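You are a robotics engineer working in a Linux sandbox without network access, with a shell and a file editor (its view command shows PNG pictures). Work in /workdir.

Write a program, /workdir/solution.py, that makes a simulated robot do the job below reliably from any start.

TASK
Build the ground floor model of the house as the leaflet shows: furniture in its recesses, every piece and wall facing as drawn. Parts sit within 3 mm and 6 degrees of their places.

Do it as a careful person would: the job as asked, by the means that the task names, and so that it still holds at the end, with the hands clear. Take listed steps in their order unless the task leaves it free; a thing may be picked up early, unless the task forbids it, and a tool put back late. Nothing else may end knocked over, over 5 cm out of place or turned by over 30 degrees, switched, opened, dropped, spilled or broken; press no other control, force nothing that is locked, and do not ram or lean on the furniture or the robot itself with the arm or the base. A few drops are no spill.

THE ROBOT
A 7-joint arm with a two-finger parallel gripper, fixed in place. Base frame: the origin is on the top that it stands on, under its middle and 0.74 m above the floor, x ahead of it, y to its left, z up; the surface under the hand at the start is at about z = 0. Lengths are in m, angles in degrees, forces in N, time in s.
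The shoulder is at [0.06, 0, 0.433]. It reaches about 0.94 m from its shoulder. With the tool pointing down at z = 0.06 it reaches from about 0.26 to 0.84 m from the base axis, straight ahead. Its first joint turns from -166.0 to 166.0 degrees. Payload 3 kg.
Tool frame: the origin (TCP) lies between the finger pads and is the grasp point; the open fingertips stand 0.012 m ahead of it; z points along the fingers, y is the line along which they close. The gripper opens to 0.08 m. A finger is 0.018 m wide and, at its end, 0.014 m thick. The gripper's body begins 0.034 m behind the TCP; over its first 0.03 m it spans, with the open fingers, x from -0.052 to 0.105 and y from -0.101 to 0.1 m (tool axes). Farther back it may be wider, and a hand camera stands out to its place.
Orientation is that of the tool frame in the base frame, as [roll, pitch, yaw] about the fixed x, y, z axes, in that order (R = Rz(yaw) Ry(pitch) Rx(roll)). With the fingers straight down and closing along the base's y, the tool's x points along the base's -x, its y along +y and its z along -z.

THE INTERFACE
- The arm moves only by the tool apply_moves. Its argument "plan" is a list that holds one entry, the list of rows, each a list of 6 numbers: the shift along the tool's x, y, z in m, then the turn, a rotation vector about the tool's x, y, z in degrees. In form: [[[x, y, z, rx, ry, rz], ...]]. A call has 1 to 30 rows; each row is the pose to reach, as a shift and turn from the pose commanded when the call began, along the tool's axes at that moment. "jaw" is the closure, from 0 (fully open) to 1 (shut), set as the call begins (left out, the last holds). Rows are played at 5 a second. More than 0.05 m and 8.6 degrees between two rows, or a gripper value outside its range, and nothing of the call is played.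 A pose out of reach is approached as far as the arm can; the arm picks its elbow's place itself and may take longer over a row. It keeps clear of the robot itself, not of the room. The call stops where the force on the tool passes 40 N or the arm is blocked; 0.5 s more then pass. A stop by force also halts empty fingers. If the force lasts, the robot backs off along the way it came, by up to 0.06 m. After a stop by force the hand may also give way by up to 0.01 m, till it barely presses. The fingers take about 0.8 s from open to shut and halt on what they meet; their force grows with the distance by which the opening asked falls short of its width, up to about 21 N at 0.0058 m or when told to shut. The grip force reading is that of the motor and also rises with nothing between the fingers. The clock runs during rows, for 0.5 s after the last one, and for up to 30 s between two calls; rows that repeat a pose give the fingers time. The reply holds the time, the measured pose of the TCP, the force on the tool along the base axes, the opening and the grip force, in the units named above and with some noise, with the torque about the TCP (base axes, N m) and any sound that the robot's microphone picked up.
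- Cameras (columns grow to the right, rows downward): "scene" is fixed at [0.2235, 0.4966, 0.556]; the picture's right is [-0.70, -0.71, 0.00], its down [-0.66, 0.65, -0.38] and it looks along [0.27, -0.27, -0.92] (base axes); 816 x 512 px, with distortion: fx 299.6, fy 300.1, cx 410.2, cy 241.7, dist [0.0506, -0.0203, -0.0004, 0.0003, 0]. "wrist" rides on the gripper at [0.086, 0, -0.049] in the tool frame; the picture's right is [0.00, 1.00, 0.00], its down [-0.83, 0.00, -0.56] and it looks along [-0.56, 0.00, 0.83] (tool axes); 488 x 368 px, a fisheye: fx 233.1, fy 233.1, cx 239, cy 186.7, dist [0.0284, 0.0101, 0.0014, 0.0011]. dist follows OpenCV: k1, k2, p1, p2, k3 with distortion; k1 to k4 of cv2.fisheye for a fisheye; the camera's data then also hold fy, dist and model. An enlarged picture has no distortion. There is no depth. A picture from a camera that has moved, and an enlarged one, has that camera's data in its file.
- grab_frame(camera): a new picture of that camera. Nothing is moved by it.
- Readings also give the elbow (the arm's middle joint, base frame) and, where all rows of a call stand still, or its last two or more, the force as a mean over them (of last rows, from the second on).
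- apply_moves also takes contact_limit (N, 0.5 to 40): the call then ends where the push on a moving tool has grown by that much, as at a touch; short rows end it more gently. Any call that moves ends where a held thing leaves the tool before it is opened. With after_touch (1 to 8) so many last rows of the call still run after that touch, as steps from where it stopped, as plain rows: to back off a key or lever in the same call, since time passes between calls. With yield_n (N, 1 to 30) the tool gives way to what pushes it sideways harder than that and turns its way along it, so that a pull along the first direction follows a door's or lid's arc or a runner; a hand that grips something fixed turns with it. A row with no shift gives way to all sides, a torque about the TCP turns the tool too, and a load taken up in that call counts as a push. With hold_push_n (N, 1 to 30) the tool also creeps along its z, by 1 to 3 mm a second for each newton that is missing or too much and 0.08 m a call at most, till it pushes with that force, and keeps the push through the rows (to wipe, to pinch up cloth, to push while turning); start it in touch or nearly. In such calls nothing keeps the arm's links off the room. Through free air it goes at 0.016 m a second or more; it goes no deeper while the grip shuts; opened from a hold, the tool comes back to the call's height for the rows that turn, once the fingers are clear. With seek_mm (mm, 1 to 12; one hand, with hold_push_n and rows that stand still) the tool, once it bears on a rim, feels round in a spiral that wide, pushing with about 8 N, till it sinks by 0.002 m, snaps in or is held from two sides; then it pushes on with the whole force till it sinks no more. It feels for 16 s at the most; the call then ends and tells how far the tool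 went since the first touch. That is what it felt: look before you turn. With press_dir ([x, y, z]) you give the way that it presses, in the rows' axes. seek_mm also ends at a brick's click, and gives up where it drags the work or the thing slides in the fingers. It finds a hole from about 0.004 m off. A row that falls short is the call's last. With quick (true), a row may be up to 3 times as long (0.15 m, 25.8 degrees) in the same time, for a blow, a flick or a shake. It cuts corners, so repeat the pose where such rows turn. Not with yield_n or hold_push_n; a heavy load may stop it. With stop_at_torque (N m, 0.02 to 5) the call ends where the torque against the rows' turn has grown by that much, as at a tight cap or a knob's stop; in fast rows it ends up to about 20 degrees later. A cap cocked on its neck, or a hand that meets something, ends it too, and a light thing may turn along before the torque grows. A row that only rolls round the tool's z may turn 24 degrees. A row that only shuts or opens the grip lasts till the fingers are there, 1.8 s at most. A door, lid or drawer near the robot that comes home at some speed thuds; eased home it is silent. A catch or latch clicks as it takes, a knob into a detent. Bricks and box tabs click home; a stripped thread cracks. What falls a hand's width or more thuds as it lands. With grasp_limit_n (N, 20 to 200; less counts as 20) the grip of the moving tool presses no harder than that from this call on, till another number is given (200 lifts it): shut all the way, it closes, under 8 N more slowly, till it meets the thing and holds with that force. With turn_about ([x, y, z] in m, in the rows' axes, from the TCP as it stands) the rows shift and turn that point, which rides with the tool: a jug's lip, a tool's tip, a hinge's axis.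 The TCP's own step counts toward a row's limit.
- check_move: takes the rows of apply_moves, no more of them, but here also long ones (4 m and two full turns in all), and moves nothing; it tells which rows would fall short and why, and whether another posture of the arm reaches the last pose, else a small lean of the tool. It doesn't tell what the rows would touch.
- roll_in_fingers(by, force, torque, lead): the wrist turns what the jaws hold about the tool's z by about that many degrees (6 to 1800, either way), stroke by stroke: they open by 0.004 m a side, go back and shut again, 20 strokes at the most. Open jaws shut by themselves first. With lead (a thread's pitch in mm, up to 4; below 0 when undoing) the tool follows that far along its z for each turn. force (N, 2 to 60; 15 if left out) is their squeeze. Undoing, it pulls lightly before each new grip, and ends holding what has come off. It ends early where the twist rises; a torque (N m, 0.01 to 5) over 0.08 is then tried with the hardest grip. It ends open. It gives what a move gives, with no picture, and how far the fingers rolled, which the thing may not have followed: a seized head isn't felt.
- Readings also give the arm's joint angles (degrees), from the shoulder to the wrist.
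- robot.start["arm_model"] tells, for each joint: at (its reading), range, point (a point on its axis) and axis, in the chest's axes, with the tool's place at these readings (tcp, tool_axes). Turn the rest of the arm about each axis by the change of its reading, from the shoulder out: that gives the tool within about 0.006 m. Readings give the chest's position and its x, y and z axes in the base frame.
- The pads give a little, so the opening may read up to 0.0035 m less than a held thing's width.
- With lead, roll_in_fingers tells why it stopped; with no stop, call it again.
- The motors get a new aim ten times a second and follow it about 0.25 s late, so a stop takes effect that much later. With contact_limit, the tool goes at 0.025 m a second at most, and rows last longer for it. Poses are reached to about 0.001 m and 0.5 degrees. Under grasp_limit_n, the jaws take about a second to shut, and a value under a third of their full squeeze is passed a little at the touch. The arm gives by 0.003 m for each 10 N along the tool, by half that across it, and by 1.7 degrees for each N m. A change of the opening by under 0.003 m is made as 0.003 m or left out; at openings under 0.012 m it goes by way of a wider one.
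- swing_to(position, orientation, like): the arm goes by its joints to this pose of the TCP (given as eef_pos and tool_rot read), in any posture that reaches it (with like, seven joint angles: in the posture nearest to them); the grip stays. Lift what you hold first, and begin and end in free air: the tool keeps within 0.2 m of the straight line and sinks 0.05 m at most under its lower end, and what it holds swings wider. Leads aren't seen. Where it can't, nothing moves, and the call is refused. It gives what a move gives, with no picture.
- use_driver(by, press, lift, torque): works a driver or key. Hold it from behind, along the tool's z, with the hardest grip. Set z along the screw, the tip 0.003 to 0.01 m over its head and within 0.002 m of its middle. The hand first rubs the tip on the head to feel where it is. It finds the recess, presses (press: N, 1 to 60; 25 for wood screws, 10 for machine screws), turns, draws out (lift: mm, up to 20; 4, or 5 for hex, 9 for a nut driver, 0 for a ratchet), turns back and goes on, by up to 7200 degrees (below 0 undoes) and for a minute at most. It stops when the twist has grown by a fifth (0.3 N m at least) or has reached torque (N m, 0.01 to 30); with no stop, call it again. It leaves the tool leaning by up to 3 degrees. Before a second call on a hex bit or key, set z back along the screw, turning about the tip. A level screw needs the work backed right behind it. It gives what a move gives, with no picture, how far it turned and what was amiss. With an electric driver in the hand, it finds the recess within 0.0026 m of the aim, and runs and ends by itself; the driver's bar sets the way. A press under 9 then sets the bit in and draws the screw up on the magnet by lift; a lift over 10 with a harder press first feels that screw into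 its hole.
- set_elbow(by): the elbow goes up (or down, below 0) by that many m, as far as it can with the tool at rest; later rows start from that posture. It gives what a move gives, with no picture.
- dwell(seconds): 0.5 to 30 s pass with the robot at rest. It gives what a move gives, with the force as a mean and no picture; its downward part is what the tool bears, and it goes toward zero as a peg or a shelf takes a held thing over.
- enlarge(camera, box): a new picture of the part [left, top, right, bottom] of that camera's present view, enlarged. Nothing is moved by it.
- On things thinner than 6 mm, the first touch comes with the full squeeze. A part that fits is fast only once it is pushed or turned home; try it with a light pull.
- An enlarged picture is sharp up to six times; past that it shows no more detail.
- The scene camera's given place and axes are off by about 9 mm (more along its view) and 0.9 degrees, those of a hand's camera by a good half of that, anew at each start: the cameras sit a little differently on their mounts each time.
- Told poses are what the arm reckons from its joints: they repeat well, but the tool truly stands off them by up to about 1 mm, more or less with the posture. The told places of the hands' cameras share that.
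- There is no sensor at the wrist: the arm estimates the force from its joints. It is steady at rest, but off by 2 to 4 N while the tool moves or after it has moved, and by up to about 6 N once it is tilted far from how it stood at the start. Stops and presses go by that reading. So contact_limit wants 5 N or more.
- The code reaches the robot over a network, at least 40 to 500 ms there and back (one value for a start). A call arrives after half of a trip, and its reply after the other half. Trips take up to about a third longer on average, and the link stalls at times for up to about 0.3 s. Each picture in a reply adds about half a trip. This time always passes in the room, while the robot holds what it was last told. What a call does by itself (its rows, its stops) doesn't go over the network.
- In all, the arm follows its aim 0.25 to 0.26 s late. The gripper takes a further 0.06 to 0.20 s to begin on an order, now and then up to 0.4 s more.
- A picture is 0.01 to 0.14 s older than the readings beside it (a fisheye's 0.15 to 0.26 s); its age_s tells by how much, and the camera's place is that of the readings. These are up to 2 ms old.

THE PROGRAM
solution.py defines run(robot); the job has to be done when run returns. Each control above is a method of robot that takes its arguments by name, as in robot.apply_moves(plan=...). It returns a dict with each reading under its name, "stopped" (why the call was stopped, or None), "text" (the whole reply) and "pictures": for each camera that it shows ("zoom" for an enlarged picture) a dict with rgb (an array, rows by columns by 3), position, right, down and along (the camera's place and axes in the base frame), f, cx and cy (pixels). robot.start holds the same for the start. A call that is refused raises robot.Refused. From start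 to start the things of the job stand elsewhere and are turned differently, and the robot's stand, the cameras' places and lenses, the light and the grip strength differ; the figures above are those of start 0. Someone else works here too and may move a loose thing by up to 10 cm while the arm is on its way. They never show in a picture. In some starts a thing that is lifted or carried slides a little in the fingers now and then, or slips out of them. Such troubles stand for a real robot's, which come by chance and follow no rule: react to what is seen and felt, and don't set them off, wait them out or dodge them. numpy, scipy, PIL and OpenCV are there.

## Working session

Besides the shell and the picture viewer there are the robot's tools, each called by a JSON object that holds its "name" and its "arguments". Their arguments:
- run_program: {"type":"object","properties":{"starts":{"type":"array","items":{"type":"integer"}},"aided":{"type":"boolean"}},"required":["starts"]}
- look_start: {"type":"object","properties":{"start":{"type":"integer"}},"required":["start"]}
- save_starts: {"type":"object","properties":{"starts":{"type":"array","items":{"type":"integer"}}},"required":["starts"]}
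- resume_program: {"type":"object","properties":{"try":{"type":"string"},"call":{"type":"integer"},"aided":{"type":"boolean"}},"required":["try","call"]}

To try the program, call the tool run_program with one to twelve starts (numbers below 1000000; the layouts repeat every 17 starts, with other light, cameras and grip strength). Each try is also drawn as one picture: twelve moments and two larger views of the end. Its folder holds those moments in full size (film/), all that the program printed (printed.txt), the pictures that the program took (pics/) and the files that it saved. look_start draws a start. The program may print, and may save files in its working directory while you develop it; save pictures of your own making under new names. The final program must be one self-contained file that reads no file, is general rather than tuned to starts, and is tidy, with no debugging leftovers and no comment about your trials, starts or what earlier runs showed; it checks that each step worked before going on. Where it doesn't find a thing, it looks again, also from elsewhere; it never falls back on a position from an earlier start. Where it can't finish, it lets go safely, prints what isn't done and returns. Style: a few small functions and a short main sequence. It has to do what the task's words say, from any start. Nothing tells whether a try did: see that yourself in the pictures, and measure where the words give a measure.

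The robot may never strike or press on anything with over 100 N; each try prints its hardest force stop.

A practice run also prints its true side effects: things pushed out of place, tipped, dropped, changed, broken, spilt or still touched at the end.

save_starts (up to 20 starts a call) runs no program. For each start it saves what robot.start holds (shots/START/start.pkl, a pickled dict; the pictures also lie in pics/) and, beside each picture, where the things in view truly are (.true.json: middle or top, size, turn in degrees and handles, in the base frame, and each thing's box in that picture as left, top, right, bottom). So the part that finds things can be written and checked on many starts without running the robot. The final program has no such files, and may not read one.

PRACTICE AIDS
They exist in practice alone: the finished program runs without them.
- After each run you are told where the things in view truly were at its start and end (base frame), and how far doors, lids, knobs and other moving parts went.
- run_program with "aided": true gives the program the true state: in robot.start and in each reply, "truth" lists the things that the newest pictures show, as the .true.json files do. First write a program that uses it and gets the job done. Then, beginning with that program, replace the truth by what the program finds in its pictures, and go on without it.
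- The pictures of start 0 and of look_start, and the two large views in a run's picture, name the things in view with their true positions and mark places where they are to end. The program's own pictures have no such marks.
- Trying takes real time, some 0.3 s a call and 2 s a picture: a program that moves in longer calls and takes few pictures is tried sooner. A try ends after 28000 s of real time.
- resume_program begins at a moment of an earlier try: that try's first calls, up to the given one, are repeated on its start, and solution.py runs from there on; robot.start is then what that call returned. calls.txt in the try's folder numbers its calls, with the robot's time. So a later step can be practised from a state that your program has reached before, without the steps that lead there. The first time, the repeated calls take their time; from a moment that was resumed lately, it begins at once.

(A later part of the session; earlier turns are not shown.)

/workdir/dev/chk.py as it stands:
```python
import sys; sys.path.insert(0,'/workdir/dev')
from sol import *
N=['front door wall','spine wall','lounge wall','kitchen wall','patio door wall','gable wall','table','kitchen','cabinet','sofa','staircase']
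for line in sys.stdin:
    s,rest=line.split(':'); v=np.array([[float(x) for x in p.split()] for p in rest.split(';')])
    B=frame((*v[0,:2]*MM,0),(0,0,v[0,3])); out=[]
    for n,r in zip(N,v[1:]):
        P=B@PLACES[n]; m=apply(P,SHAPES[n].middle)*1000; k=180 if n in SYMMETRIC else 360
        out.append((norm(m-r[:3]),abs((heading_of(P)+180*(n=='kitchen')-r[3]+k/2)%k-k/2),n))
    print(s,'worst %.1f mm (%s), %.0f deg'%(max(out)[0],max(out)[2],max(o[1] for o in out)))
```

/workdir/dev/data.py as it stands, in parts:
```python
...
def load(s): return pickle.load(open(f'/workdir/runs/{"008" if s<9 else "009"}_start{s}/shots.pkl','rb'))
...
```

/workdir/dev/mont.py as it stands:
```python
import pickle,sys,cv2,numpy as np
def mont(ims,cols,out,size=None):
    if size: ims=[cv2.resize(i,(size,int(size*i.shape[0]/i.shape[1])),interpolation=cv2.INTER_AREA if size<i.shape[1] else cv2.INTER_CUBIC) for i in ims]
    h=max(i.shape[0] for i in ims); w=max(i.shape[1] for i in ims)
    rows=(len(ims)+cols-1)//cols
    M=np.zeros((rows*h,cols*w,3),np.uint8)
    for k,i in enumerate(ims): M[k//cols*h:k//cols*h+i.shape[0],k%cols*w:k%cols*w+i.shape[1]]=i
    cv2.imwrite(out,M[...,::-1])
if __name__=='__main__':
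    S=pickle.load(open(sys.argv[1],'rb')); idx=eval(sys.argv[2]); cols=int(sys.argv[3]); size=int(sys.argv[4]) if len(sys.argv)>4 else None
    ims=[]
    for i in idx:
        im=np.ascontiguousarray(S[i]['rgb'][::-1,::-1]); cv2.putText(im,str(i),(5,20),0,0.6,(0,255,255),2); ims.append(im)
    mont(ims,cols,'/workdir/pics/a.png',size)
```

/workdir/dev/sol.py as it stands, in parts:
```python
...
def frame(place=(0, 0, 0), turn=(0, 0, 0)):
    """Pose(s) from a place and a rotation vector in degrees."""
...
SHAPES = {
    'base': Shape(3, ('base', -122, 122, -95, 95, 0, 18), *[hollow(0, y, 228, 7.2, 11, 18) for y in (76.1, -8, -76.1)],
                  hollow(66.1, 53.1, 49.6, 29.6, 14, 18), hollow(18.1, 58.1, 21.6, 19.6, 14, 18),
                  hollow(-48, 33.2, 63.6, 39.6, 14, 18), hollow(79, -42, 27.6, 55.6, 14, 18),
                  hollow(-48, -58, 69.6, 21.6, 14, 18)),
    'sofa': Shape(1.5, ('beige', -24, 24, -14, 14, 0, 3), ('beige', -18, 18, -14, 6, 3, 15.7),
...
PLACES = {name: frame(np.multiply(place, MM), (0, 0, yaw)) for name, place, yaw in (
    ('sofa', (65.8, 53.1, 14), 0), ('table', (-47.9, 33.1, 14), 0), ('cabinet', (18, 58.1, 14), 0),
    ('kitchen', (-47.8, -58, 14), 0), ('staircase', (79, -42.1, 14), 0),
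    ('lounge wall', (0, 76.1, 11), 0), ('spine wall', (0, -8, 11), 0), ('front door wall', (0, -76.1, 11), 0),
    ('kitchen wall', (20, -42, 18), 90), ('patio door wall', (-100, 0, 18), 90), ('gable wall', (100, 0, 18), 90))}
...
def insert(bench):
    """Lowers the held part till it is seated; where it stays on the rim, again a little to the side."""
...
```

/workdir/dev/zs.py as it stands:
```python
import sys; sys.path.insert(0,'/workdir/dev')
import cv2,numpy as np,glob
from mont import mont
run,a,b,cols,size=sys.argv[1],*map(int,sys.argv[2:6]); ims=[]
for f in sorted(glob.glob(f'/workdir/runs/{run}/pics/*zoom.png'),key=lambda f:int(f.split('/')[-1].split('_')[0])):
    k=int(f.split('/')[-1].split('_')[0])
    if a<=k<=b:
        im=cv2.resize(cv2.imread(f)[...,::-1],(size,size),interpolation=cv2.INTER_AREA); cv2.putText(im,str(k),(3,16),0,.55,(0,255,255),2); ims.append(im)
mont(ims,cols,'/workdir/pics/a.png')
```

```bash
cd /workdir && python3 dev/chk.py <<'E'
84:479 293 9 89;555 292 43 89;487 294 43 89;403 295 43 89;521 313 46 -1;476 194 46 179;481 394 46 179;445 246 29 -91;536 244 31 -91;422 313 43 88;428 361 31 89;523 371 40 89
85:433 259 9 93;510 262 43 93;442 259 43 93;358 255 43 93;475 280 46 -177;438 159 46 -177;429 359 46 -177;403 209 29 -87;493 213 31 -87;375 274 43 92;378 322 31 93;472 339 40 92
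87:378 322 9 -6;371 247 43 -6;377 315 43 -6;386 399 43 -6;394 279 46 84;279 333 46 84;478 313 46 84;333 360 29 174;325 270 31 174;402 378 43 -6;449 368 31 -6;453 273 40 -6
88:524 83 9 49;582 33 43 49;531 78 43 49;468 134 43 49;569 71 46 139;459 8 46 139;591 159 46 139;467 70 29 49;536 9 31 -131;492 135 43 49;528 167 31 49;608 115 40 49
89:478 248 9 -75;405 228 43 -75;470 246 43 -75;551 267 43 -75;443 218 46 15;452 344 46 15;505 151 46 15;490 301 31 -75;409 279 31 105;538 246 43 -75;546 198 31 -75;457 161 40 -75
103:491 97 9 -131;434 147 43 -131;485 103 43 -131;549 48 43 -131;447 109 46 -41;557 173 46 -41;426 22 46 -41;547 112 29 49;478 171 31 49;523 46 43 -131;489 12 31 -130;408 65 40 -131
E
python3 - <<'E'
import sys; sys.path.insert(0,'/workdir/dev')
from sol import *
B=frame((.478,.248,0),(0,0,-75)); print((inv(B@PLACES['table'])@[.49,.301,.031,1])[:3]*1000-SHAPES['table'].middle*1000)
import json
for t in json.load(open('/workdir/shots/4/pics/000_scene.true.json'))['things']:
    if t['name'] in('kitchen wall','model table'): print(t)
E
ls runs/031_start89/pics | grep zoom.png | tr -d 'a-z_.' | tr '\n' ' '; python3 dev/zs.py 031_start89 100 175 6 260
```

```text
84 worst 1.8 mm (sofa), 1 deg
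85 worst 1.7 mm (sofa), 1 deg
87 worst 1.6 mm (gable wall), 0 deg
88 worst 1.9 mm (lounge wall), 0 deg
89 worst 8.2 mm (table), 0 deg
103 worst 1.5 mm (sofa), 1 deg
[-0.18824025 -7.79148069  2.4       ]
{'name': 'kitchen wall', 'centre': [0.742, 0.305, 0.036], 'size': [0.094, 0.006, 0.056], 'yaw': -1.0, 'tilt': 0, 'foot_top_z': [0.008, 0.064], 'box': [270, 158, 304, 195]}
{'name': 'model table', 'centre': [0.087, 0.237, 0.023], 'size': [0.062, 0.038, 0.03], 'yaw': -7.0, 'tilt': 0, 'foot_top_z': [0.008, 0.038], 'box': [537, 332, 588, 377]}
003 005 011 014 019 024 029 034 039 048 054 058 064 067 075 081 084 090 096 102 104 109 115 122 131 134 142 147 153 155 163 167 173 175 182 186 194 196 206 210 219 221 230 234 238 240 243 249 251 262 266 270 273 278 284 290 292 301 303 308 311 316 323 330 332 342 346 348 353 359 365 367 373 379 382 387 393 397 404 409 411 417 423 427 432 439 446 451 453 458 465 467 474 478 483 485 494 498 502 508 513 518 525 532 534 540 542 546 551 
```

View /workdir/pics/a.png

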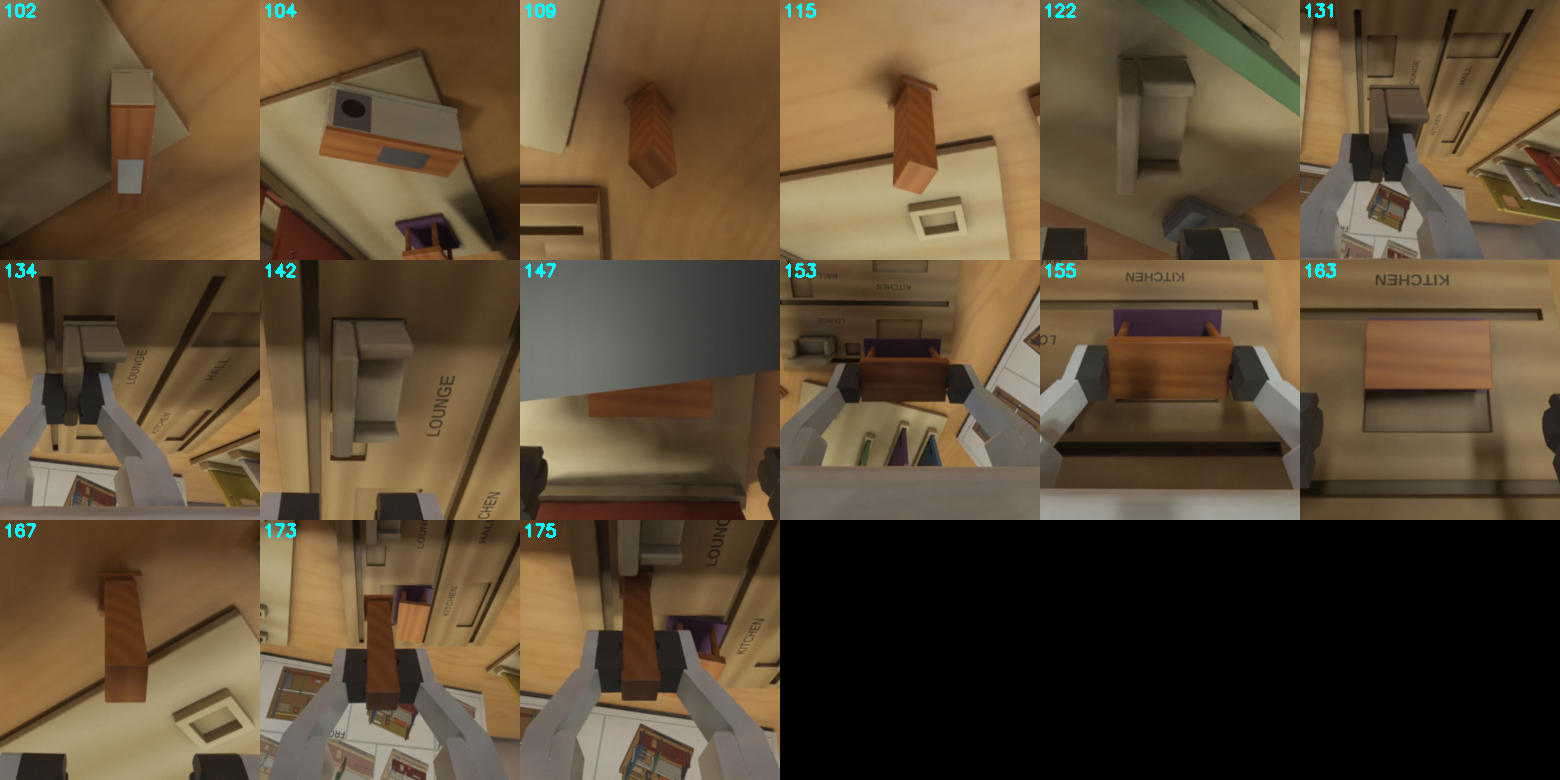

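```bash
cd /workdir && wc -l src/*.py && cat src/10_geometry.py src/20_things.py src/30_vision.py
```

```text
  235 src/10_geometry.py
  113 src/20_things.py
  224 src/30_vision.py
  107 src/40_arm.py
  115 src/50_bench.py
  208 src/60_finding.py
  201 src/70_gripping.py
  195 src/80_placing.py
  136 src/90_main.py
 1534 total
"""Builds the ground floor of the house model.

Every thing is a set of coloured blocks whose edges are fitted to enlarged pictures of the hand camera.
Poses are 4 x 4 matrices in the base frame; a box is a pose whose axes are scaled to its half sizes.
"""
import collections
import functools
import itertools

import cv2
import numpy as np
from numpy.linalg import inv, norm
from scipy.optimize import least_squares
from scipy.spatial.transform import Rotation

MM = 1e-3
RANDOM = np.random.default_rng(0)


class Trouble(Exception):
    """A step did not work."""


# ---------------------------------------------------------------- geometry

def in_batches(size):
    """Makes a function work through the rows of its first argument batch by batch, which saves memory."""
    def batched(function):
        return lambda rows, *rest: np.concatenate([function(rows[i:i + size], *rest)
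                                                   for i in range(0, len(rows) or 1, size)])
    return batched


def joined(batches):
    """Joins tuples of arrays, array by array."""
    return [np.concatenate(arrays) for arrays in zip(*batches)]


def frame(place=(0, 0, 0), turn=(0, 0, 0)):
    """Pose(s) from a place and a rotation vector in degrees."""
    place, turn = np.broadcast_arrays(np.asarray(place, float), np.asarray(turn, float))
    T = np.tile(np.eye(4), place.shape[:-1] + (1, 1))
    rotations = Rotation.from_rotvec(np.array(turn).reshape(-1, 3), degrees=True).as_matrix()
    T[..., :3, :3], T[..., :3, 3] = rotations.reshape(turn.shape + (3,)), place
    return T


def turned(axis, degrees):
    return frame(turn=np.multiply.outer(degrees, np.eye(3)['xyz'.index(axis)]))


def raised(T, height):
    return frame((0, 0, height)) @ T


def turn_of(T):
    return Rotation.from_matrix(T[..., :3, :3]).as_rotvec(degrees=True)


def heading_of(T):
    return np.degrees(np.arctan2(T[1, 0], T[0, 0]))


def level(T):
    return frame(T[:3, 3], (0, 0, heading_of(T)))


def apply(T, points):
    return points @ np.swapaxes(T[..., :3, :3], -1, -2) + (T[:, None, :3, 3] if T.ndim > 2 else T[:3, 3])


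def unit(v):
    return v / (norm(v, axis=-1, keepdims=True) + 1e-12)


def between(A, B, share):
    """The poses at these shares of the straight way from A to B."""
    step = inv(A) @ B
    return A @ frame(np.multiply.outer(share, step[:3, 3]), np.multiply.outer(share, turn_of(step)))


def combined(*groups):
    """All products of one pose from each group."""
    groups = [np.reshape(group, (-1, 4, 4)) for group in groups]
    return functools.reduce(lambda A, B: (A[:, None] @ B).reshape(-1, 4, 4), groups)


def sphere(count):
    """Directions spread evenly all round."""
    z, turn = np.linspace(1, -1, count), np.arange(count) * np.pi * (3 - 5 ** 0.5)
    return np.c_[np.sqrt(1 - z * z)[:, None] * np.c_[np.cos(turn), np.sin(turn)], z]


def grid(*axes):
    return np.stack(np.meshgrid(*axes), -1).reshape(-1, len(axes))


def boxes(*spans):
    """Boxes from (x0, x1, y0, y1, z0, z1) in mm."""
    spans = np.reshape(spans, (-1, 3, 2)) * MM
    B = frame(spans.mean(2))
    B[:, :3, :3] *= np.diff(spans)[:, None, :, 0] / 2
    return B


def padded(blocks, margin):
    half = norm(blocks[:, :3], axis=1, keepdims=True)
    return blocks * (1 + margin / half * [1, 1, 1, 0])


@in_batches(100)
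def clearance(movers, fixed, far=0.03):
    """For each row of moving boxes, a lower bound of its gap to the fixed boxes (separating axes)."""
    half = norm(fixed[:, :3, :3], axis=1)
    inside = np.einsum('fij,nkfi->nkfj', fixed[:, :3, :3] / half[:, None], movers[:, :, None, :3, 3] - fixed[:, :3, 3])
    rough = norm(np.maximum(abs(inside) - half, 0), axis=3) - norm(movers[..., :3, :3], axis=(2, 3))[..., None]
    n, k, f = np.nonzero(rough < far)
    A, B = np.swapaxes(movers[n, k], 1, 2)[..., :3], np.swapaxes(fixed[f], 1, 2)[..., :3]
    crossed = np.cross(A[:, :3, None], B[:, None, :3]).reshape(-1, 9, 3) + 1e-11
    axes = np.concatenate([A[:, :3], B[:, :3], crossed], 1)
    axes /= norm(axes, axis=2, keepdims=True)
    spans = abs(axes @ np.swapaxes(np.concatenate([A[:, 3:] - B[:, 3:], A[:, :3], B[:, :3]], 1), 1, 2))
    gaps = np.full(len(movers), far)
    np.minimum.at(gaps, n, (spans[..., 0] - spans[..., 1:].sum(2)).max(1))
    return gaps


@in_batches(500)
def hidden(points, eye, blocks):
    """Which points lie behind these boxes, seen from the eye."""
    back = inv(blocks)
    start = back[:, :3, :3] @ eye + back[:, :3, 3]
    pace = 1 / (back[:, :3, :3] @ (points - eye).T + 1e-9)
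    middle, half = -start[..., None] * pace, abs(pace)
    enter, leave = (middle - half).max(1), (middle + half).min(1)
    return ((enter < leave - 1e-6) & (leave > 0) & (enter < 1 - 0.4 * MM / norm(points - eye, axis=1))).any(0)


def carve(box, hole):
    """What is left of a span (3 x 2) without the hole, as spans."""
    box, rest = box.copy(), []
    if (np.minimum(box[:, 1], hole[:, 1]) <= np.maximum(box[:, 0], hole[:, 0])).any():
        return [box]
    for axis in (2, 1, 0):
        for side, sign in ((0, 1), (1, -1)):
            if sign * box[axis, side] < sign * hole[axis, side]:
                rest.append(box.copy())
                rest[-1][axis, 1 - side] = box[axis, side] = hole[axis, side]
    return rest


class Shape:
    """Blocks (colour, x0, x1, y0, y1, z0, z1) in mm; a later one replaces earlier ones, and no colour cuts a hole.

    Edges and faces are sampled about every `step` mm. `rounding` is the radius of the edges above the plinth.
    """

    def __init__(self, step, *blocks, rounding=0.0):
        self.blocks, solids = blocks, []
        for number, (colour, *span) in enumerate(blocks, 1):
            span = np.reshape(span, (3, 2)).astype(float)
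            solids = [(n, s) for n, old in solids for s in carve(old, span)] + [(number, span)] * bool(colour)
        self.numbers = np.array([n for n, _ in solids])
        self.boxes = boxes(*[s for _, s in solids])
        self.low, self.high = np.array([s for _, s in solids]).transpose(2, 0, 1) * MM
        low, high = self.low.min(0), self.high.max(0)
        self.size, self.middle, self.hull = high - low, (high + low) / 2, boxes(np.c_[low, high] / MM)
        self.corners = np.array([[a[0], b[1], c[2]] for pair in zip(self.low, self.high)
                                 for a, b, c in itertools.product(pair, repeat=3)])
        cuts = [np.unique(np.r_[self.low[:, a], self.high[:, a]]) for a in range(3)]
        counts = np.ceil(self.size / step / MM).astype(int)
        runs = [np.linspace(low[a], high[a], 2 * counts[a] + 1)[1::2] + 0.03 * MM for a in range(3)]
        self.paints = np.array([-1] + [list(PAINT).index(colour or 'base') for colour, *_ in blocks])
        self.edges, self.along, inward, seams = joined(self.edges_along(axis, cuts, runs) for axis in range(3))
        self.faces, self.normals, self.tints = joined(self.faces_across(axis, cuts, runs) for axis in range(3))
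        self.step, self.inward = step * MM, inward * rounding * MM * (self.edges[:, 2:] > 3.5 * MM)
        self.faint = seams & (rounding < 1)

    def gap(self, A, B):
        """How far its corners move between two poses."""
        return norm(apply(A @ self.hull[0], CUBE) - apply(B @ self.hull[0], CUBE), axis=-1).max(-1)

    def block_at(self, points):
        return (((points[:, None] > self.low) & (points[:, None] < self.high)).all(2) * self.numbers).max(1)

    def edges_along(self, axis, cuts, runs):
        """Points on creases and seams, their direction, at outer creases the way into the block, and which are
        mere seams between blocks of one paint."""
        P = grid(*[runs[a] if a == axis else cuts[a] for a in range(3)])
        around = np.roll([[0, 1, 1], [0, 1, -1], [0, -1, -1], [0, -1, 1]], axis, 1)
        ring = np.array([self.block_at(P + 1e-6 * way) for way in around])
        filled = (ring > 0).sum(0)
        real = (filled % 2 == 1) | (filled == 2) & (ring.sum(0) != 2 * ring.max(0))
        inward = ((ring > 0) & (filled == 1)).T @ around.astype(float)
        seam = (self.paints[ring] == self.paints[ring].max(0)).sum(0) == 2
        return P[real], np.tile(np.eye(3)[axis], (real.sum(), 1)), inward[real], (seam & (filled == 2))[real]

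    def faces_across(self, axis, cuts, runs):
        """Points on the faces, their normals and their paints."""
        P = grid(*[cuts[a] if a == axis else runs[a] for a in range(3)])
        under, over = (self.block_at(P + sign * 1e-6 * np.eye(3)[axis]) for sign in (-1, 1))
        real = (under > 0) != (over > 0)
        return P[real], np.outer(np.sign(under - over), np.eye(3)[axis])[real], self.paints[(under + over)[real]]

    def outline(self, eye):
        """Where the edge points show from the eye (a rounded edge lies inside the sharp one), and which are crisp."""
        across = unit(np.cross(self.along, self.edges - eye))
        depth = across * self.inward
        grazed = abs(depth.sum(1)) > abs(depth).sum(1) - 1e-9
        radius = abs(self.inward).max(1, keepdims=True)
        out = np.where(grazed[:, None], -np.sign(depth.sum(1))[:, None] * across, -unit(self.inward))
        return self.edges + self.inward + radius * out, (grazed | (radius[:, 0] < MM)) & ~self.faint

    def sketches(self):
        """For each of the WAYS of looking at it: points on edges along x, y and z, on faces, and 1 mm farther along
        those edges; and the paints of the face points."""
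        points, tints, rarity = [], [], np.bincount(self.tints)[self.tints] ** -0.6
        for way in WAYS:
            eye = self.middle + 0.35 * way
            edges = [RANDOM.permutation(np.flatnonzero(self.along[:, axis] * ~self.faint))[:150] for axis in range(3)]
            edges = np.ravel([np.resize(some[~hidden(self.edges[some], eye, self.boxes)], FACES) for some in edges])
            faces = np.argsort(-(self.normals @ way - 0.1) * rarity / RANDOM.exponential(size=len(rarity)))[:120]
            faces = np.resize(faces[~hidden(self.faces[faces], eye, self.boxes)], FACES)
            outline = self.outline(eye)[0][edges]
            points.append(np.r_[outline, self.faces[faces], outline + self.along[edges] * MM])
            tints.append(self.tints[faces])
        return np.float32(points), np.array(tints)


WAYS, EDGES, FACES = sphere(300), 72, 24
CUBE = grid([-1, 1], [-1, 1], [-1, 1])
RESTS = frame(turn=[[0, 0, 0], [90, 0, 0], [-90, 0, 0], [0, 90, 0], [0, -90, 0], [180, 0, 0]])


# ---------------------------------------------------------------- the kit, as the leaflet shows it

def both(colour, x0, x1, *rest):
    return (colour, x0, x1, *rest), (colour, -x1, -x0, *rest)


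def hollow(x, y, length, width, z0, z1):
    return None, x - length / 2, x + length / 2, y - width / 2, y + width / 2, z0, z1


def wall(colour, length, height, slots, *openings):
    """Long walls are notched from above, cross walls slotted from below."""
    span = (34.5, 63) if height == 63 else (0, 29)
    return Shape(3, (colour, -length / 2, length / 2, -3, 3, 0, height), *[hollow(x, 0, 7.2, 6, *span) for x in slots],
                 *[(None, x0, x1, -3, 3, z0, z1) for x0, x1, z0, z1 in openings])


def board(*holders):
    blocks = [('board', -120, 120, -125, 125, 0, 8)]
    for x, y, length, width in holders:
        blocks += [('board', *hollow(x, y, length + 10, width + 10, 8, 17)[1:]), hollow(x, y, length, width, 8, 17)]
    return Shape(6, *blocks)


@functools.cache
def rack(name, walls):
    """A board with these walls in their holders, as plain slabs."""
    slabs = [(c, x0, x1, y + y0, y + y1, 8, 8 + z1) for part, y in RACKS[name].items() if part in walls
             for c, x0, x1, y0, y1, _, z1 in SHAPES[part].blocks[:1]]
    return Shape(6, *SHAPES[name].blocks, *slabs)


@functools.cache
def house(walls):
    """The base with these walls in it. The slots of the cross walls are left out, as the long walls fill them."""
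    blocks = list(SHAPES['base'].blocks)
    for name in walls:
        for colour, *span in SHAPES[name].blocks:
            if name in RACKS['long board'] or span[1] - span[0] > 10:
                corners = apply(PLACES[name] @ boxes(span)[0], CUBE) / MM
                blocks.append((colour, *np.c_[corners.min(0), corners.max(0)].round(3).ravel()))
    return Shape(3, *blocks)


# Log brightness, log red/green and log green/blue, each against those of the base's wood.
PAINT = {'base': (0, 0, 0), 'board': (0.1, -0.07, -0.05), 'paper': (0.3, -0.15, -0.23), 'beige': (-0.23, -0.04, -0.09),
         'teak': (-0.5, 0.27, 0.17), 'rug': (-0.85, 0.13, -0.42), 'pane': (-0.25, -0.12, -0.17),
         'cream': (-0.22, -0.04, -0.08), 'steel': (-0.3, -0.12, -0.26), 'grey': (-0.44, -0.14, -0.27),
         'yellow': (-0.05, -0.04, 0.31), 'white': (0.1, -0.12, -0.21), 'red': (-0.45, 0.38, -0.07),
         'green': (-0.4, -0.33, 0.02), 'purple': (-0.6, 0.11, -0.45), 'blue': (-0.4, -0.33, -0.45)}
# How the tone of an upright face differs from its paint, and what is added to that on a face that is turned up.
SIDE_LIGHT, TOP_LIGHT = np.array([-0.15, 0.05, 0.04]), np.array([0.4, -0.09, -0.09])
# Scales a difference of tones by how much light and shade change it.
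SHADE = np.float32([[1.8, 0, 0], [4.5, 9, 0], [1.5, -3.5, 6]])
SHAPES = {
    'base': Shape(3, ('base', -122, 122, -95, 95, 0, 18), *[hollow(0, y, 228, 7.2, 11, 18) for y in (76.1, -8, -76.1)],
                  hollow(66.1, 53.1, 49.6, 29.6, 14, 18), hollow(18.1, 58.1, 21.6, 19.6, 14, 18),
                  hollow(-48, 33.2, 63.6, 39.6, 14, 18), hollow(79, -42, 27.6, 55.6, 14, 18),
                  hollow(-48, -58, 69.6, 21.6, 14, 18)),
    'sofa': Shape(1.5, ('beige', -24, 24, -14, 14, 0, 3), ('beige', -18, 18, -14, 6, 3, 15.7),
                  ('beige', -24, 24, 6, 14, 3, 32.2), *both('beige', 18, 24, -14, 6, 3, 24), rounding=2),
    'table': Shape(1.5, ('rug', -31, 31, -19, 19, 0, 3), ('teak', -28, 28, -15, 15, 24.5, 29.2),
                   *both('teak', 21.8, 25.2, 9.4, 12.6, 3, 24.5), *both('teak', 21.8, 25.2, -12.6, -9.4, 3, 24.5)),
    'cabinet': Shape(1.5, ('teak', -10, 10, -9, 9, 0, 3.1), ('teak', -7.9, 7.9, -6.4, 6.4, 3.1, 57.4),
                     ('pane', -5.6, 5.6, -6.4, -6.3, 7, 28.7), ('pane', -5.6, 5.6, -6.4, -6.3, 32.3, 53.9)),
    'kitchen': Shape(1.5, ('cream', -34, 34, -10, 10, 0, 3), ('cream', -34, 34, -10, 9, 3, 29.7),
                     ('teak', -34, 34, -10, 10, 29.7, 32.7), ('steel', -6, 18, -6.5, 6.5, 32.6, 32.7),
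                     ('steel', -33.9, -13, 8.9, 9, 3.3, 29.7)),
    'staircase': Shape(1.5, ('grey', -13, 13, -27, 27, 0, 3),
                       *[('grey', -13, 13, 9 * k - 27, 9 * k - 18, 3, 11.1 + 8.1 * k) for k in range(6)], rounding=0.5),
    'lounge wall': wall('yellow', 226, 63, (-100, 100), (46, 86, 37, 56)),
< truncated lines 318-331 >
...1, 14), 0),
    ('lounge wall', (0, 76.1, 11), 0), ('spine wall', (0, -8, 11), 0), ('front door wall', (0, -76.1, 11), 0),
    ('kitchen wall', (20, -42, 18), 90), ('patio door wall', (-100, 0, 18), 90), ('gable wall', (100, 0, 18), 90))}
SYMMETRIC = 'table', 'kitchen wall'
# A part that could be taken for a bit of another comes after it.
SEARCH_ORDER = *RACKS['long board'], *RACKS['cross board'], 'table', 'staircase', 'sofa', 'kitchen', 'cabinet'

CAMERA = frame((0.086, 0, -0.049), (0, -34.15, 0)) @ turned('z', 90)
SHOULDER = np.array([0.06, 0, 0.433])
TABLE_TOP = boxes((-1500, 1500, -1500, 1500, -100, -0.7))
# The robot's plate with its foot, the robot's own column, and the pole beside it.
STAND = boxes((-210, 146, -135, 216, 67, 101), (-125, 125, -125, 125, 0, 67), (-100, 135, -95, 95, 100, 130),
              (-70, 130, -75, 75, 130, 245), (100, 156, -45, 45, 100, 170), (-5, 125, -65, 65, 245, 540),
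              (-196, -130, 132, 198, 100, 900))
# Seen from the leaflet's foot: its prop, the wall of the room, and how far the table reaches in front of it.
BEHIND_LEAFLET, ROOM_WALL = boxes((-215, 215, -3, 130, 0, 300)), boxes((-1500, 1500, 190, 400, 0, 1500))
TABLE_DEPTH = 0.54
HAND = ((-22, 22, -102, 102, -50, -34), (-27, 27, -102, 102, -80, -50), (-32, 32, -104, 106, -155, -80),
        (-52, -25, -18, 18, -83, -44), (74, 113, -15, 15, -87, -45), (30, 85, -7, 7, -103, -68),
        (-45, 45, -45, 45, -290, -112))


def fingers(opening, margin=0):
    """Spans of the two fingers, which flare out toward the hand."""
    y, pieces = opening / MM / 2, ((9, 0, 14, -8, 12), (10, 4, 20, -17, -8), (11, 4, 27, -36, -17))
    return [(-w - margin, w + margin, *sorted((side * (y + a - margin), side * (y + b))), z0, z1 + margin)
            for side in (1, -1) for w, a, b, z0, z1 in pieces]


# ---------------------------------------------------------------- seeing

class View:
    """A picture as log brightness and two log colour ratios, with the camera's pose and the hand in it."""

    def __init__(self, picture, lens, opening):
        self.told = frame(picture['position'])
        self.told[:3, :3] = Rotation.from_matrix(np.c_[picture['right'], picture['down'], picture['along']]).as_matrix()
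        self.lens, self.f, self.centre = lens, picture['f'], np.array([picture['cx'], picture['cy']]) - 0.4
        self.size = np.array(picture['rgb'].shape[1::-1])
        self.hand = self.told @ inv(CAMERA) @ boxes(HAND[0], *fingers(opening, 0.6))
        r, g, b = np.log(cv2.GaussianBlur(picture['rgb'].astype('f4'), (0, 0), 0.8) + 12).transpose(2, 0, 1)
        self.tone = np.dstack([(r + g + b) / 3, r - g, g - b])

    @property
    def pose(self):
        return self.told @ self.lens.mount

    @property
    def eye(self):
        return self.pose[:3, 3]

    def pixels(self, points):
        Y = apply(inv(self.pose), points)
        return Y[..., :2] / np.maximum(Y[..., 2:], MM) * self.f + self.centre

    def sees(self, points, blocks=boxes()):
        u = self.pixels(points)
        seen = ((u > 3) & (u < self.size - 4)).all(1)
        seen[seen] = ~hidden(points[seen], self.eye, np.concatenate([self.hand, blocks]))
        return seen

    def tones(self, u):
        return cv2.remap(self.tone, u.astype('f4').reshape(len(u), -1, 2), None, cv2.INTER_LINEAR,
                         borderMode=cv2.BORDER_REPLICATE).reshape(*u.shape[:-1], 3)

    def edges(self, shape, T, blocks):
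        """The shape's edge points that are in view, their directions and how far they can be trusted."""
        points, crisp = shape.outline(apply(inv(T), self.eye))
        seen = self.sees(apply(T, shape.edges), np.concatenate([T @ shape.boxes, blocks]))
        return apply(T, points[seen]), shape.along[seen] @ T[:3, :3].T, np.where(crisp[seen], 1, 0.3)

    def offsets(self, points, along, reach):
        """For edge points: the normal in the picture, how many pixels off the nearest edge is, and how clear."""
        u = self.pixels(points)
        tangent = unit(self.pixels(points + along * MM) - u)
        normal, k = tangent[:, ::-1] * [1, -1], np.arange(-int(reach) - 2, int(reach) + 3)
        strip = self.tones(u[:, None, None] + k[:, None, None] * normal[:, None, None]
                           + np.arange(-3, 4, 1.5)[:, None] * tangent[:, None, None]).mean(2)
        slope = norm(strip[:, 2:] - strip[:, :-2], axis=2)
        left, mid, right = slope[:, :-2], slope[:, 1:-1], slope[:, 2:]
        peak = (mid >= left) & (mid > right)
        best = (peak * mid / (mid + 0.06) * np.exp(-1.5 * (k[2:-2] / reach) ** 2)).argmax(1)
        left, mid, right, peak = (a[np.arange(len(u)), best] for a in (left, mid, right, peak))
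        offset = k[2:-2][best] + peak * (left - right) / np.minimum(2 * (left + right) - 4 * mid, -1e-6)
        return normal, offset, peak * mid ** 2 / (mid ** 2 + 0.04 ** 2)

    def clues(self, known):
        """Maps (0 to 255) of how clear an edge runs in each of eight directions, then of the likeness to each paint.

        The edges of known things (shapes and poses) are left out; a mask tells what they cover.
        """
        dx, dy = (cv2.Sobel(self.tone, -1, *order, scale=1 / 8) for order in ((1, 0), (0, 1)))
        double = (dy * dy - dx * dx).sum(2), -2 * (dx * dy).sum(2)
        power, turn = np.hypot(*double), np.arctan2(double[1], double[0])
        clear = power / (power + 0.025 ** 2)
        blocks = np.concatenate([STAND] + [T @ shape.boxes for shape, T in known])
        for shape, T in known:
            points, along, _ = self.edges(shape, T, blocks)
            ends = np.stack([self.pixels(points + sign * shape.step * along / 2) for sign in (-1, 1)], 1)
            cv2.polylines(clear, ends.round().astype(np.int32), False, 0, 4)
        lines = [clear * np.maximum(np.cos(turn - k * np.pi / 4), 0) ** 2 for k in range(8)]
        tone = (self.tone - np.float32(self.lens.cast)) @ SHADE
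        paints = [np.exp(-((tone - np.float32(paint) @ SHADE) ** 2).sum(2)) for paint in PAINT.values()]
        u = grid(*[np.linspace(1.5, n - 2.5, 120) for n in self.size])
        rays = np.c_[(u - self.centre) / self.f, np.ones(len(u))] @ self.pose[:3, :3].T
        floor = self.eye + rays * (self.eye[2] - 0.025) / np.maximum(-rays[:, 2:], 0.01)
        tall = blocks[blocks[:, 2, 3] + abs(blocks[:, 2, :3]).sum(1) > 0.025]
        covered = hidden(floor, self.eye, np.concatenate([self.hand, tall]))
        covered = cv2.resize(cv2.dilate(np.uint8(covered).reshape(120, 120), None), self.size.tolist()) > 0
        return np.uint8([255 * layer + 0.5 for layer in lines + paints]), covered

    def likeness(self, shape, poses, clues, slack):
        """For each pose and each quarter of its sketch: how well it agrees with the clues, and how much is in view."""
        result, (clues, covered) = np.zeros((2, 4, len(poses))), clues
        C = np.float32(inv(self.pose) @ poses)
        middle = C[:, :3, :3] @ shape.middle + C[:, :3, 3]
        rim = self.size / 2 / self.f * middle[:, 2:] + norm(shape.size) / 4
        aside = abs(middle[:, :2] - (self.size / 2 - self.centre) / self.f * middle[:, 2:])
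        near = np.flatnonzero((aside < rim).all(1) & (middle[:, 2] > 0.05))
        if not len(near):
            return result
        radius = slack * self.f / np.median(middle[near, 2])
        width, clues = 2 * int(radius * 0.7) + 1, clues / np.float32(255)
        lines = np.array([cv2.blur(cv2.dilate(m, np.ones((width, width))), (width, width)) for m in clues[:8]])
        maps = np.r_[lines - 0.7 * lines.mean(0), clues[8:]]
        maps[:, covered] = np.nan
        points, tints = shape.sketches
        for batch in np.array_split(near, len(near) // 2000 + 1):
            way = (np.einsum('nij,ni->nj', C[batch, :3, :3], -middle[batch]) @ WAYS.T).argmax(1)
            Y = C[batch, :3, :3] @ points[way].transpose(0, 2, 1) + C[batch, :3, 3:]
            u = Y[:, :2] * (self.f / np.maximum(Y[:, 2:], 0.01)) + np.float32(self.centre[:, None] + 0.5)
            u, run = u[..., :-EDGES], u[..., -EDGES:] - u[..., :EDGES]
            layer = np.c_[(np.arctan2(run[:, 1], run[:, 0]) * (8 / np.pi) + 16.5).astype(int) % 8, tints[way] + 8]
            x, y = u.astype(int).transpose(1, 0, 2)
            value = maps.take((layer * self.size[1] + y) * self.size[0] + x, mode='clip')
            inside = (x >= 0) & (y >= 0) & (x < self.size[0]) & (y < self.size[1]) & ~np.isnan(value)
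            result[..., batch] = [a.reshape(len(a), 4, -1).mean(2).T for a in (np.where(inside, value, 0), inside)]
        return result


def distinct(shape, poses, scores, count, gap):
    """The best poses, of which no two are within the gap of each other, and not all at one place."""
    order = np.argsort(-scores)[:6000]
    corners, merit, kept = apply(poses[order] @ shape.hull[0], CUBE[[0, 3, 5]]), scores[order], []
    while merit.any() and len(kept) < count:
        kept.append(merit.argmax())
        away = corners - corners[kept[-1]]
        crowding = np.where(norm(away.mean(1), axis=1) < 0.04, 1 - 1.5 / count, 1)
        merit = merit * (norm(away, axis=2).max(1) > gap) * crowding
    return poses[order[kept]], scores[order[kept]]


def search(shape, poses, views, known, spread, settle=lambda poses: poses, count=60):
    """The poses that look most like the pictures, best first, and their scores.

    They are sought within about `spread` (mm along, degrees about the base axes) of the given ones.
    """
    clues, spread = [view.clues(known) for view in views], np.array(spread, float)
    while True:
        poses, slack = settle(poses), spread[0] * MM
        agreement, share = np.sum([view.likeness(shape, poses, c, slack) for view, c in zip(views, clues)], 0)
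        parts = np.maximum(agreement / (share + 0.4), 0) + [[0.03], [0.03], [0.03], [0.1]]
        scores = parts[:3].prod(0) ** (1 / 3) * parts[3] ** 0.7
        poses, scores = distinct(shape, poses, scores, count, max(3 * slack, 6 * MM))
        if slack < 1.5 * MM:
            return poses, scores
        spread, count = spread * 0.65, max(8, count * 2 // 3)
        nudge = RANDOM.normal(size=(120, len(poses), 6)) * spread * (np.arange(120) > 0)[:, None, None]
        middles = poses[:, :3, :3] @ shape.middle + poses[:, :3, 3]
        poses = (frame(middles + nudge[..., :3] * MM, nudge[..., 3:]) @ frame(-middles) @ poses).reshape(-1, 4, 4)


def fit(shape, T, views, blocks=boxes(), reaches=(10, 7, 5, 3, 2, 2), give=(20, 20, 20, 20, 20, 20)):
    """Moves the shape till its edges lie on those of the pictures.

    `give` is how far it is likely to be off, in mm along and in degrees about its own axes.
    Returns the pose and the share of its edges that were found.
    """
    stiffness, total = 1 / (np.multiply(give, [MM] * 3 + [np.radians(1)] * 3)) ** 2, np.zeros(6)
    for reach in reaches:
        rows, centred = [np.zeros((0, 9))], T @ frame(shape.middle)
        for view in views:
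            points, along, trust = view.edges(shape, T, blocks)
            if len(points):
                normal, offset, weight = view.offsets(points, along, reach)
                Y = apply(inv(view.pose), points)
                pull = np.c_[normal, -(normal * Y[:, :2]).sum(1) / Y[:, 2]] * view.f / Y[:, 2:]
                pull = pull @ view.pose[:3, :3].T @ T[:3, :3]
                rows.append(np.c_[pull, np.cross(apply(inv(centred), points), pull), offset, weight * trust, trust])
        rows = np.vstack(rows)
        J, offset, weight, step = rows[:, :6], rows[:, 6], rows[:, 7], np.zeros(6)
        for _ in range(4):
            W = 0.2 * weight / (1 + ((offset - J @ step) / (0.3 * reach)) ** 2)
            step = np.linalg.solve(J.T * W @ J + np.diag(stiffness), J.T * W @ offset - stiffness * total)
        total += step
        T = centred @ frame(step[:3], np.degrees(step[3:])) @ frame(-shape.middle)
    return T, (weight * np.exp(-(offset - J @ step) ** 2 / 2)).sum() / (rows[:, 8].sum() + 10)


def best_fit(shape, guesses, *how):
    return max((fit(shape, T, *how) for T in guesses), key=lambda found: found[1], default=(None, 0))


def evidence(shape, T, views, blocks):
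    """How well the pictures bear out this pose, 0 to 1: by edges in all three directions, and by smooth faces of the
    right paint. A paint with little area counts for more, a dark one takes on more of the colours round it, and what is
    hidden counts a little against the pose."""
    faces, normals, likes, tints = apply(T, shape.faces), shape.normals @ T[:3, :3].T, [[]], [np.zeros(0, int)]
    found, due = np.zeros(3), np.full(3, 3.0)
    for view in views:
        points, along, trust = view.edges(shape, T, blocks)
        due += 0.08 * ((~hidden(apply(T, shape.edges), view.eye, T @ shape.boxes)).sum() - len(points))
        if len(points):
            _, offset, weight = view.offsets(points, along, 2)
            axis = abs(along @ T[:3, :3]).argmax(1)
            found += np.bincount(axis, trust * weight * np.exp(-offset ** 2 / 2), 3)
            due += np.bincount(axis, trust, 3)
        seen = (normals * unit(view.eye - faces)).sum(1) > 0.2
        seen[seen] = view.sees(faces[seen], np.concatenate([blocks, T @ shape.boxes]))
        if seen.any():
            tints.append(shape.tints[seen])
            tones = view.tones(view.pixels(faces[seen, None]) + 1.5 * CUBE[::2, :2])
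            paints = np.array([*PAINT.values()])[tints[-1]]
            off = (tones.mean(1) - view.lens.cast - SIDE_LIGHT - normals[seen, 2:] * TOP_LIGHT - paints) @ SHADE
            roughness = tones[..., 0].var(1) / 0.04 ** 2
            likes.append(np.exp(-0.55 * np.exp(paints[:, 0]) * (off ** 2).sum(1)) / (1 + roughness))
    tints = np.concatenate(tints)
    weights = np.bincount(tints)[tints] ** -0.6
    edges = np.exp(np.average(np.log(found / due + 0.01), weights=due ** 0.5))
    return edges * (np.concatenate(likes) @ weights / (weights.sum() + 1e-9)) ** 0.7


class Lens:
    """How the hand camera differs from what is told: its seat on the mount, and its colour cast."""

    def __init__(self):
        self.mount, self.cast = np.eye(4), np.array([4.85, 0.21, 0.31])

    def calibrate(self, views, poses):
        """Finds the mount that makes these sightings of the base agree; returns the base's pose and the misfit."""
        told = np.array([view.told for view in views])
        seen = inv(told @ self.mount) @ poses
        flat = raised(level(poses[0]), -poses[0][2, 3])

        def misfit(x):
            off = inv(flat @ frame(x[6:9] * MM, x[9:])) @ told @ frame(x[:3] * MM, x[3:6]) @ seen
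            return np.r_[(np.c_[off[:, :3, 3] / MM, turn_of(off)] / [0.5, 0.5, 0.7, 0.25, 0.25, 0.1]).ravel(),
                         x / [4, 4, 9, 0.5, 0.5, 0.5, 50, 50, 0.7, 0.1, 0.1, 10]]
        x = least_squares(misfit, np.zeros(12), loss='soft_l1', f_scale=2).x
        self.mount = frame(x[:3] * MM, x[3:6])
        return flat @ frame(x[6:9] * MM, x[9:]), np.sqrt(np.mean(misfit(x) ** 2))
```

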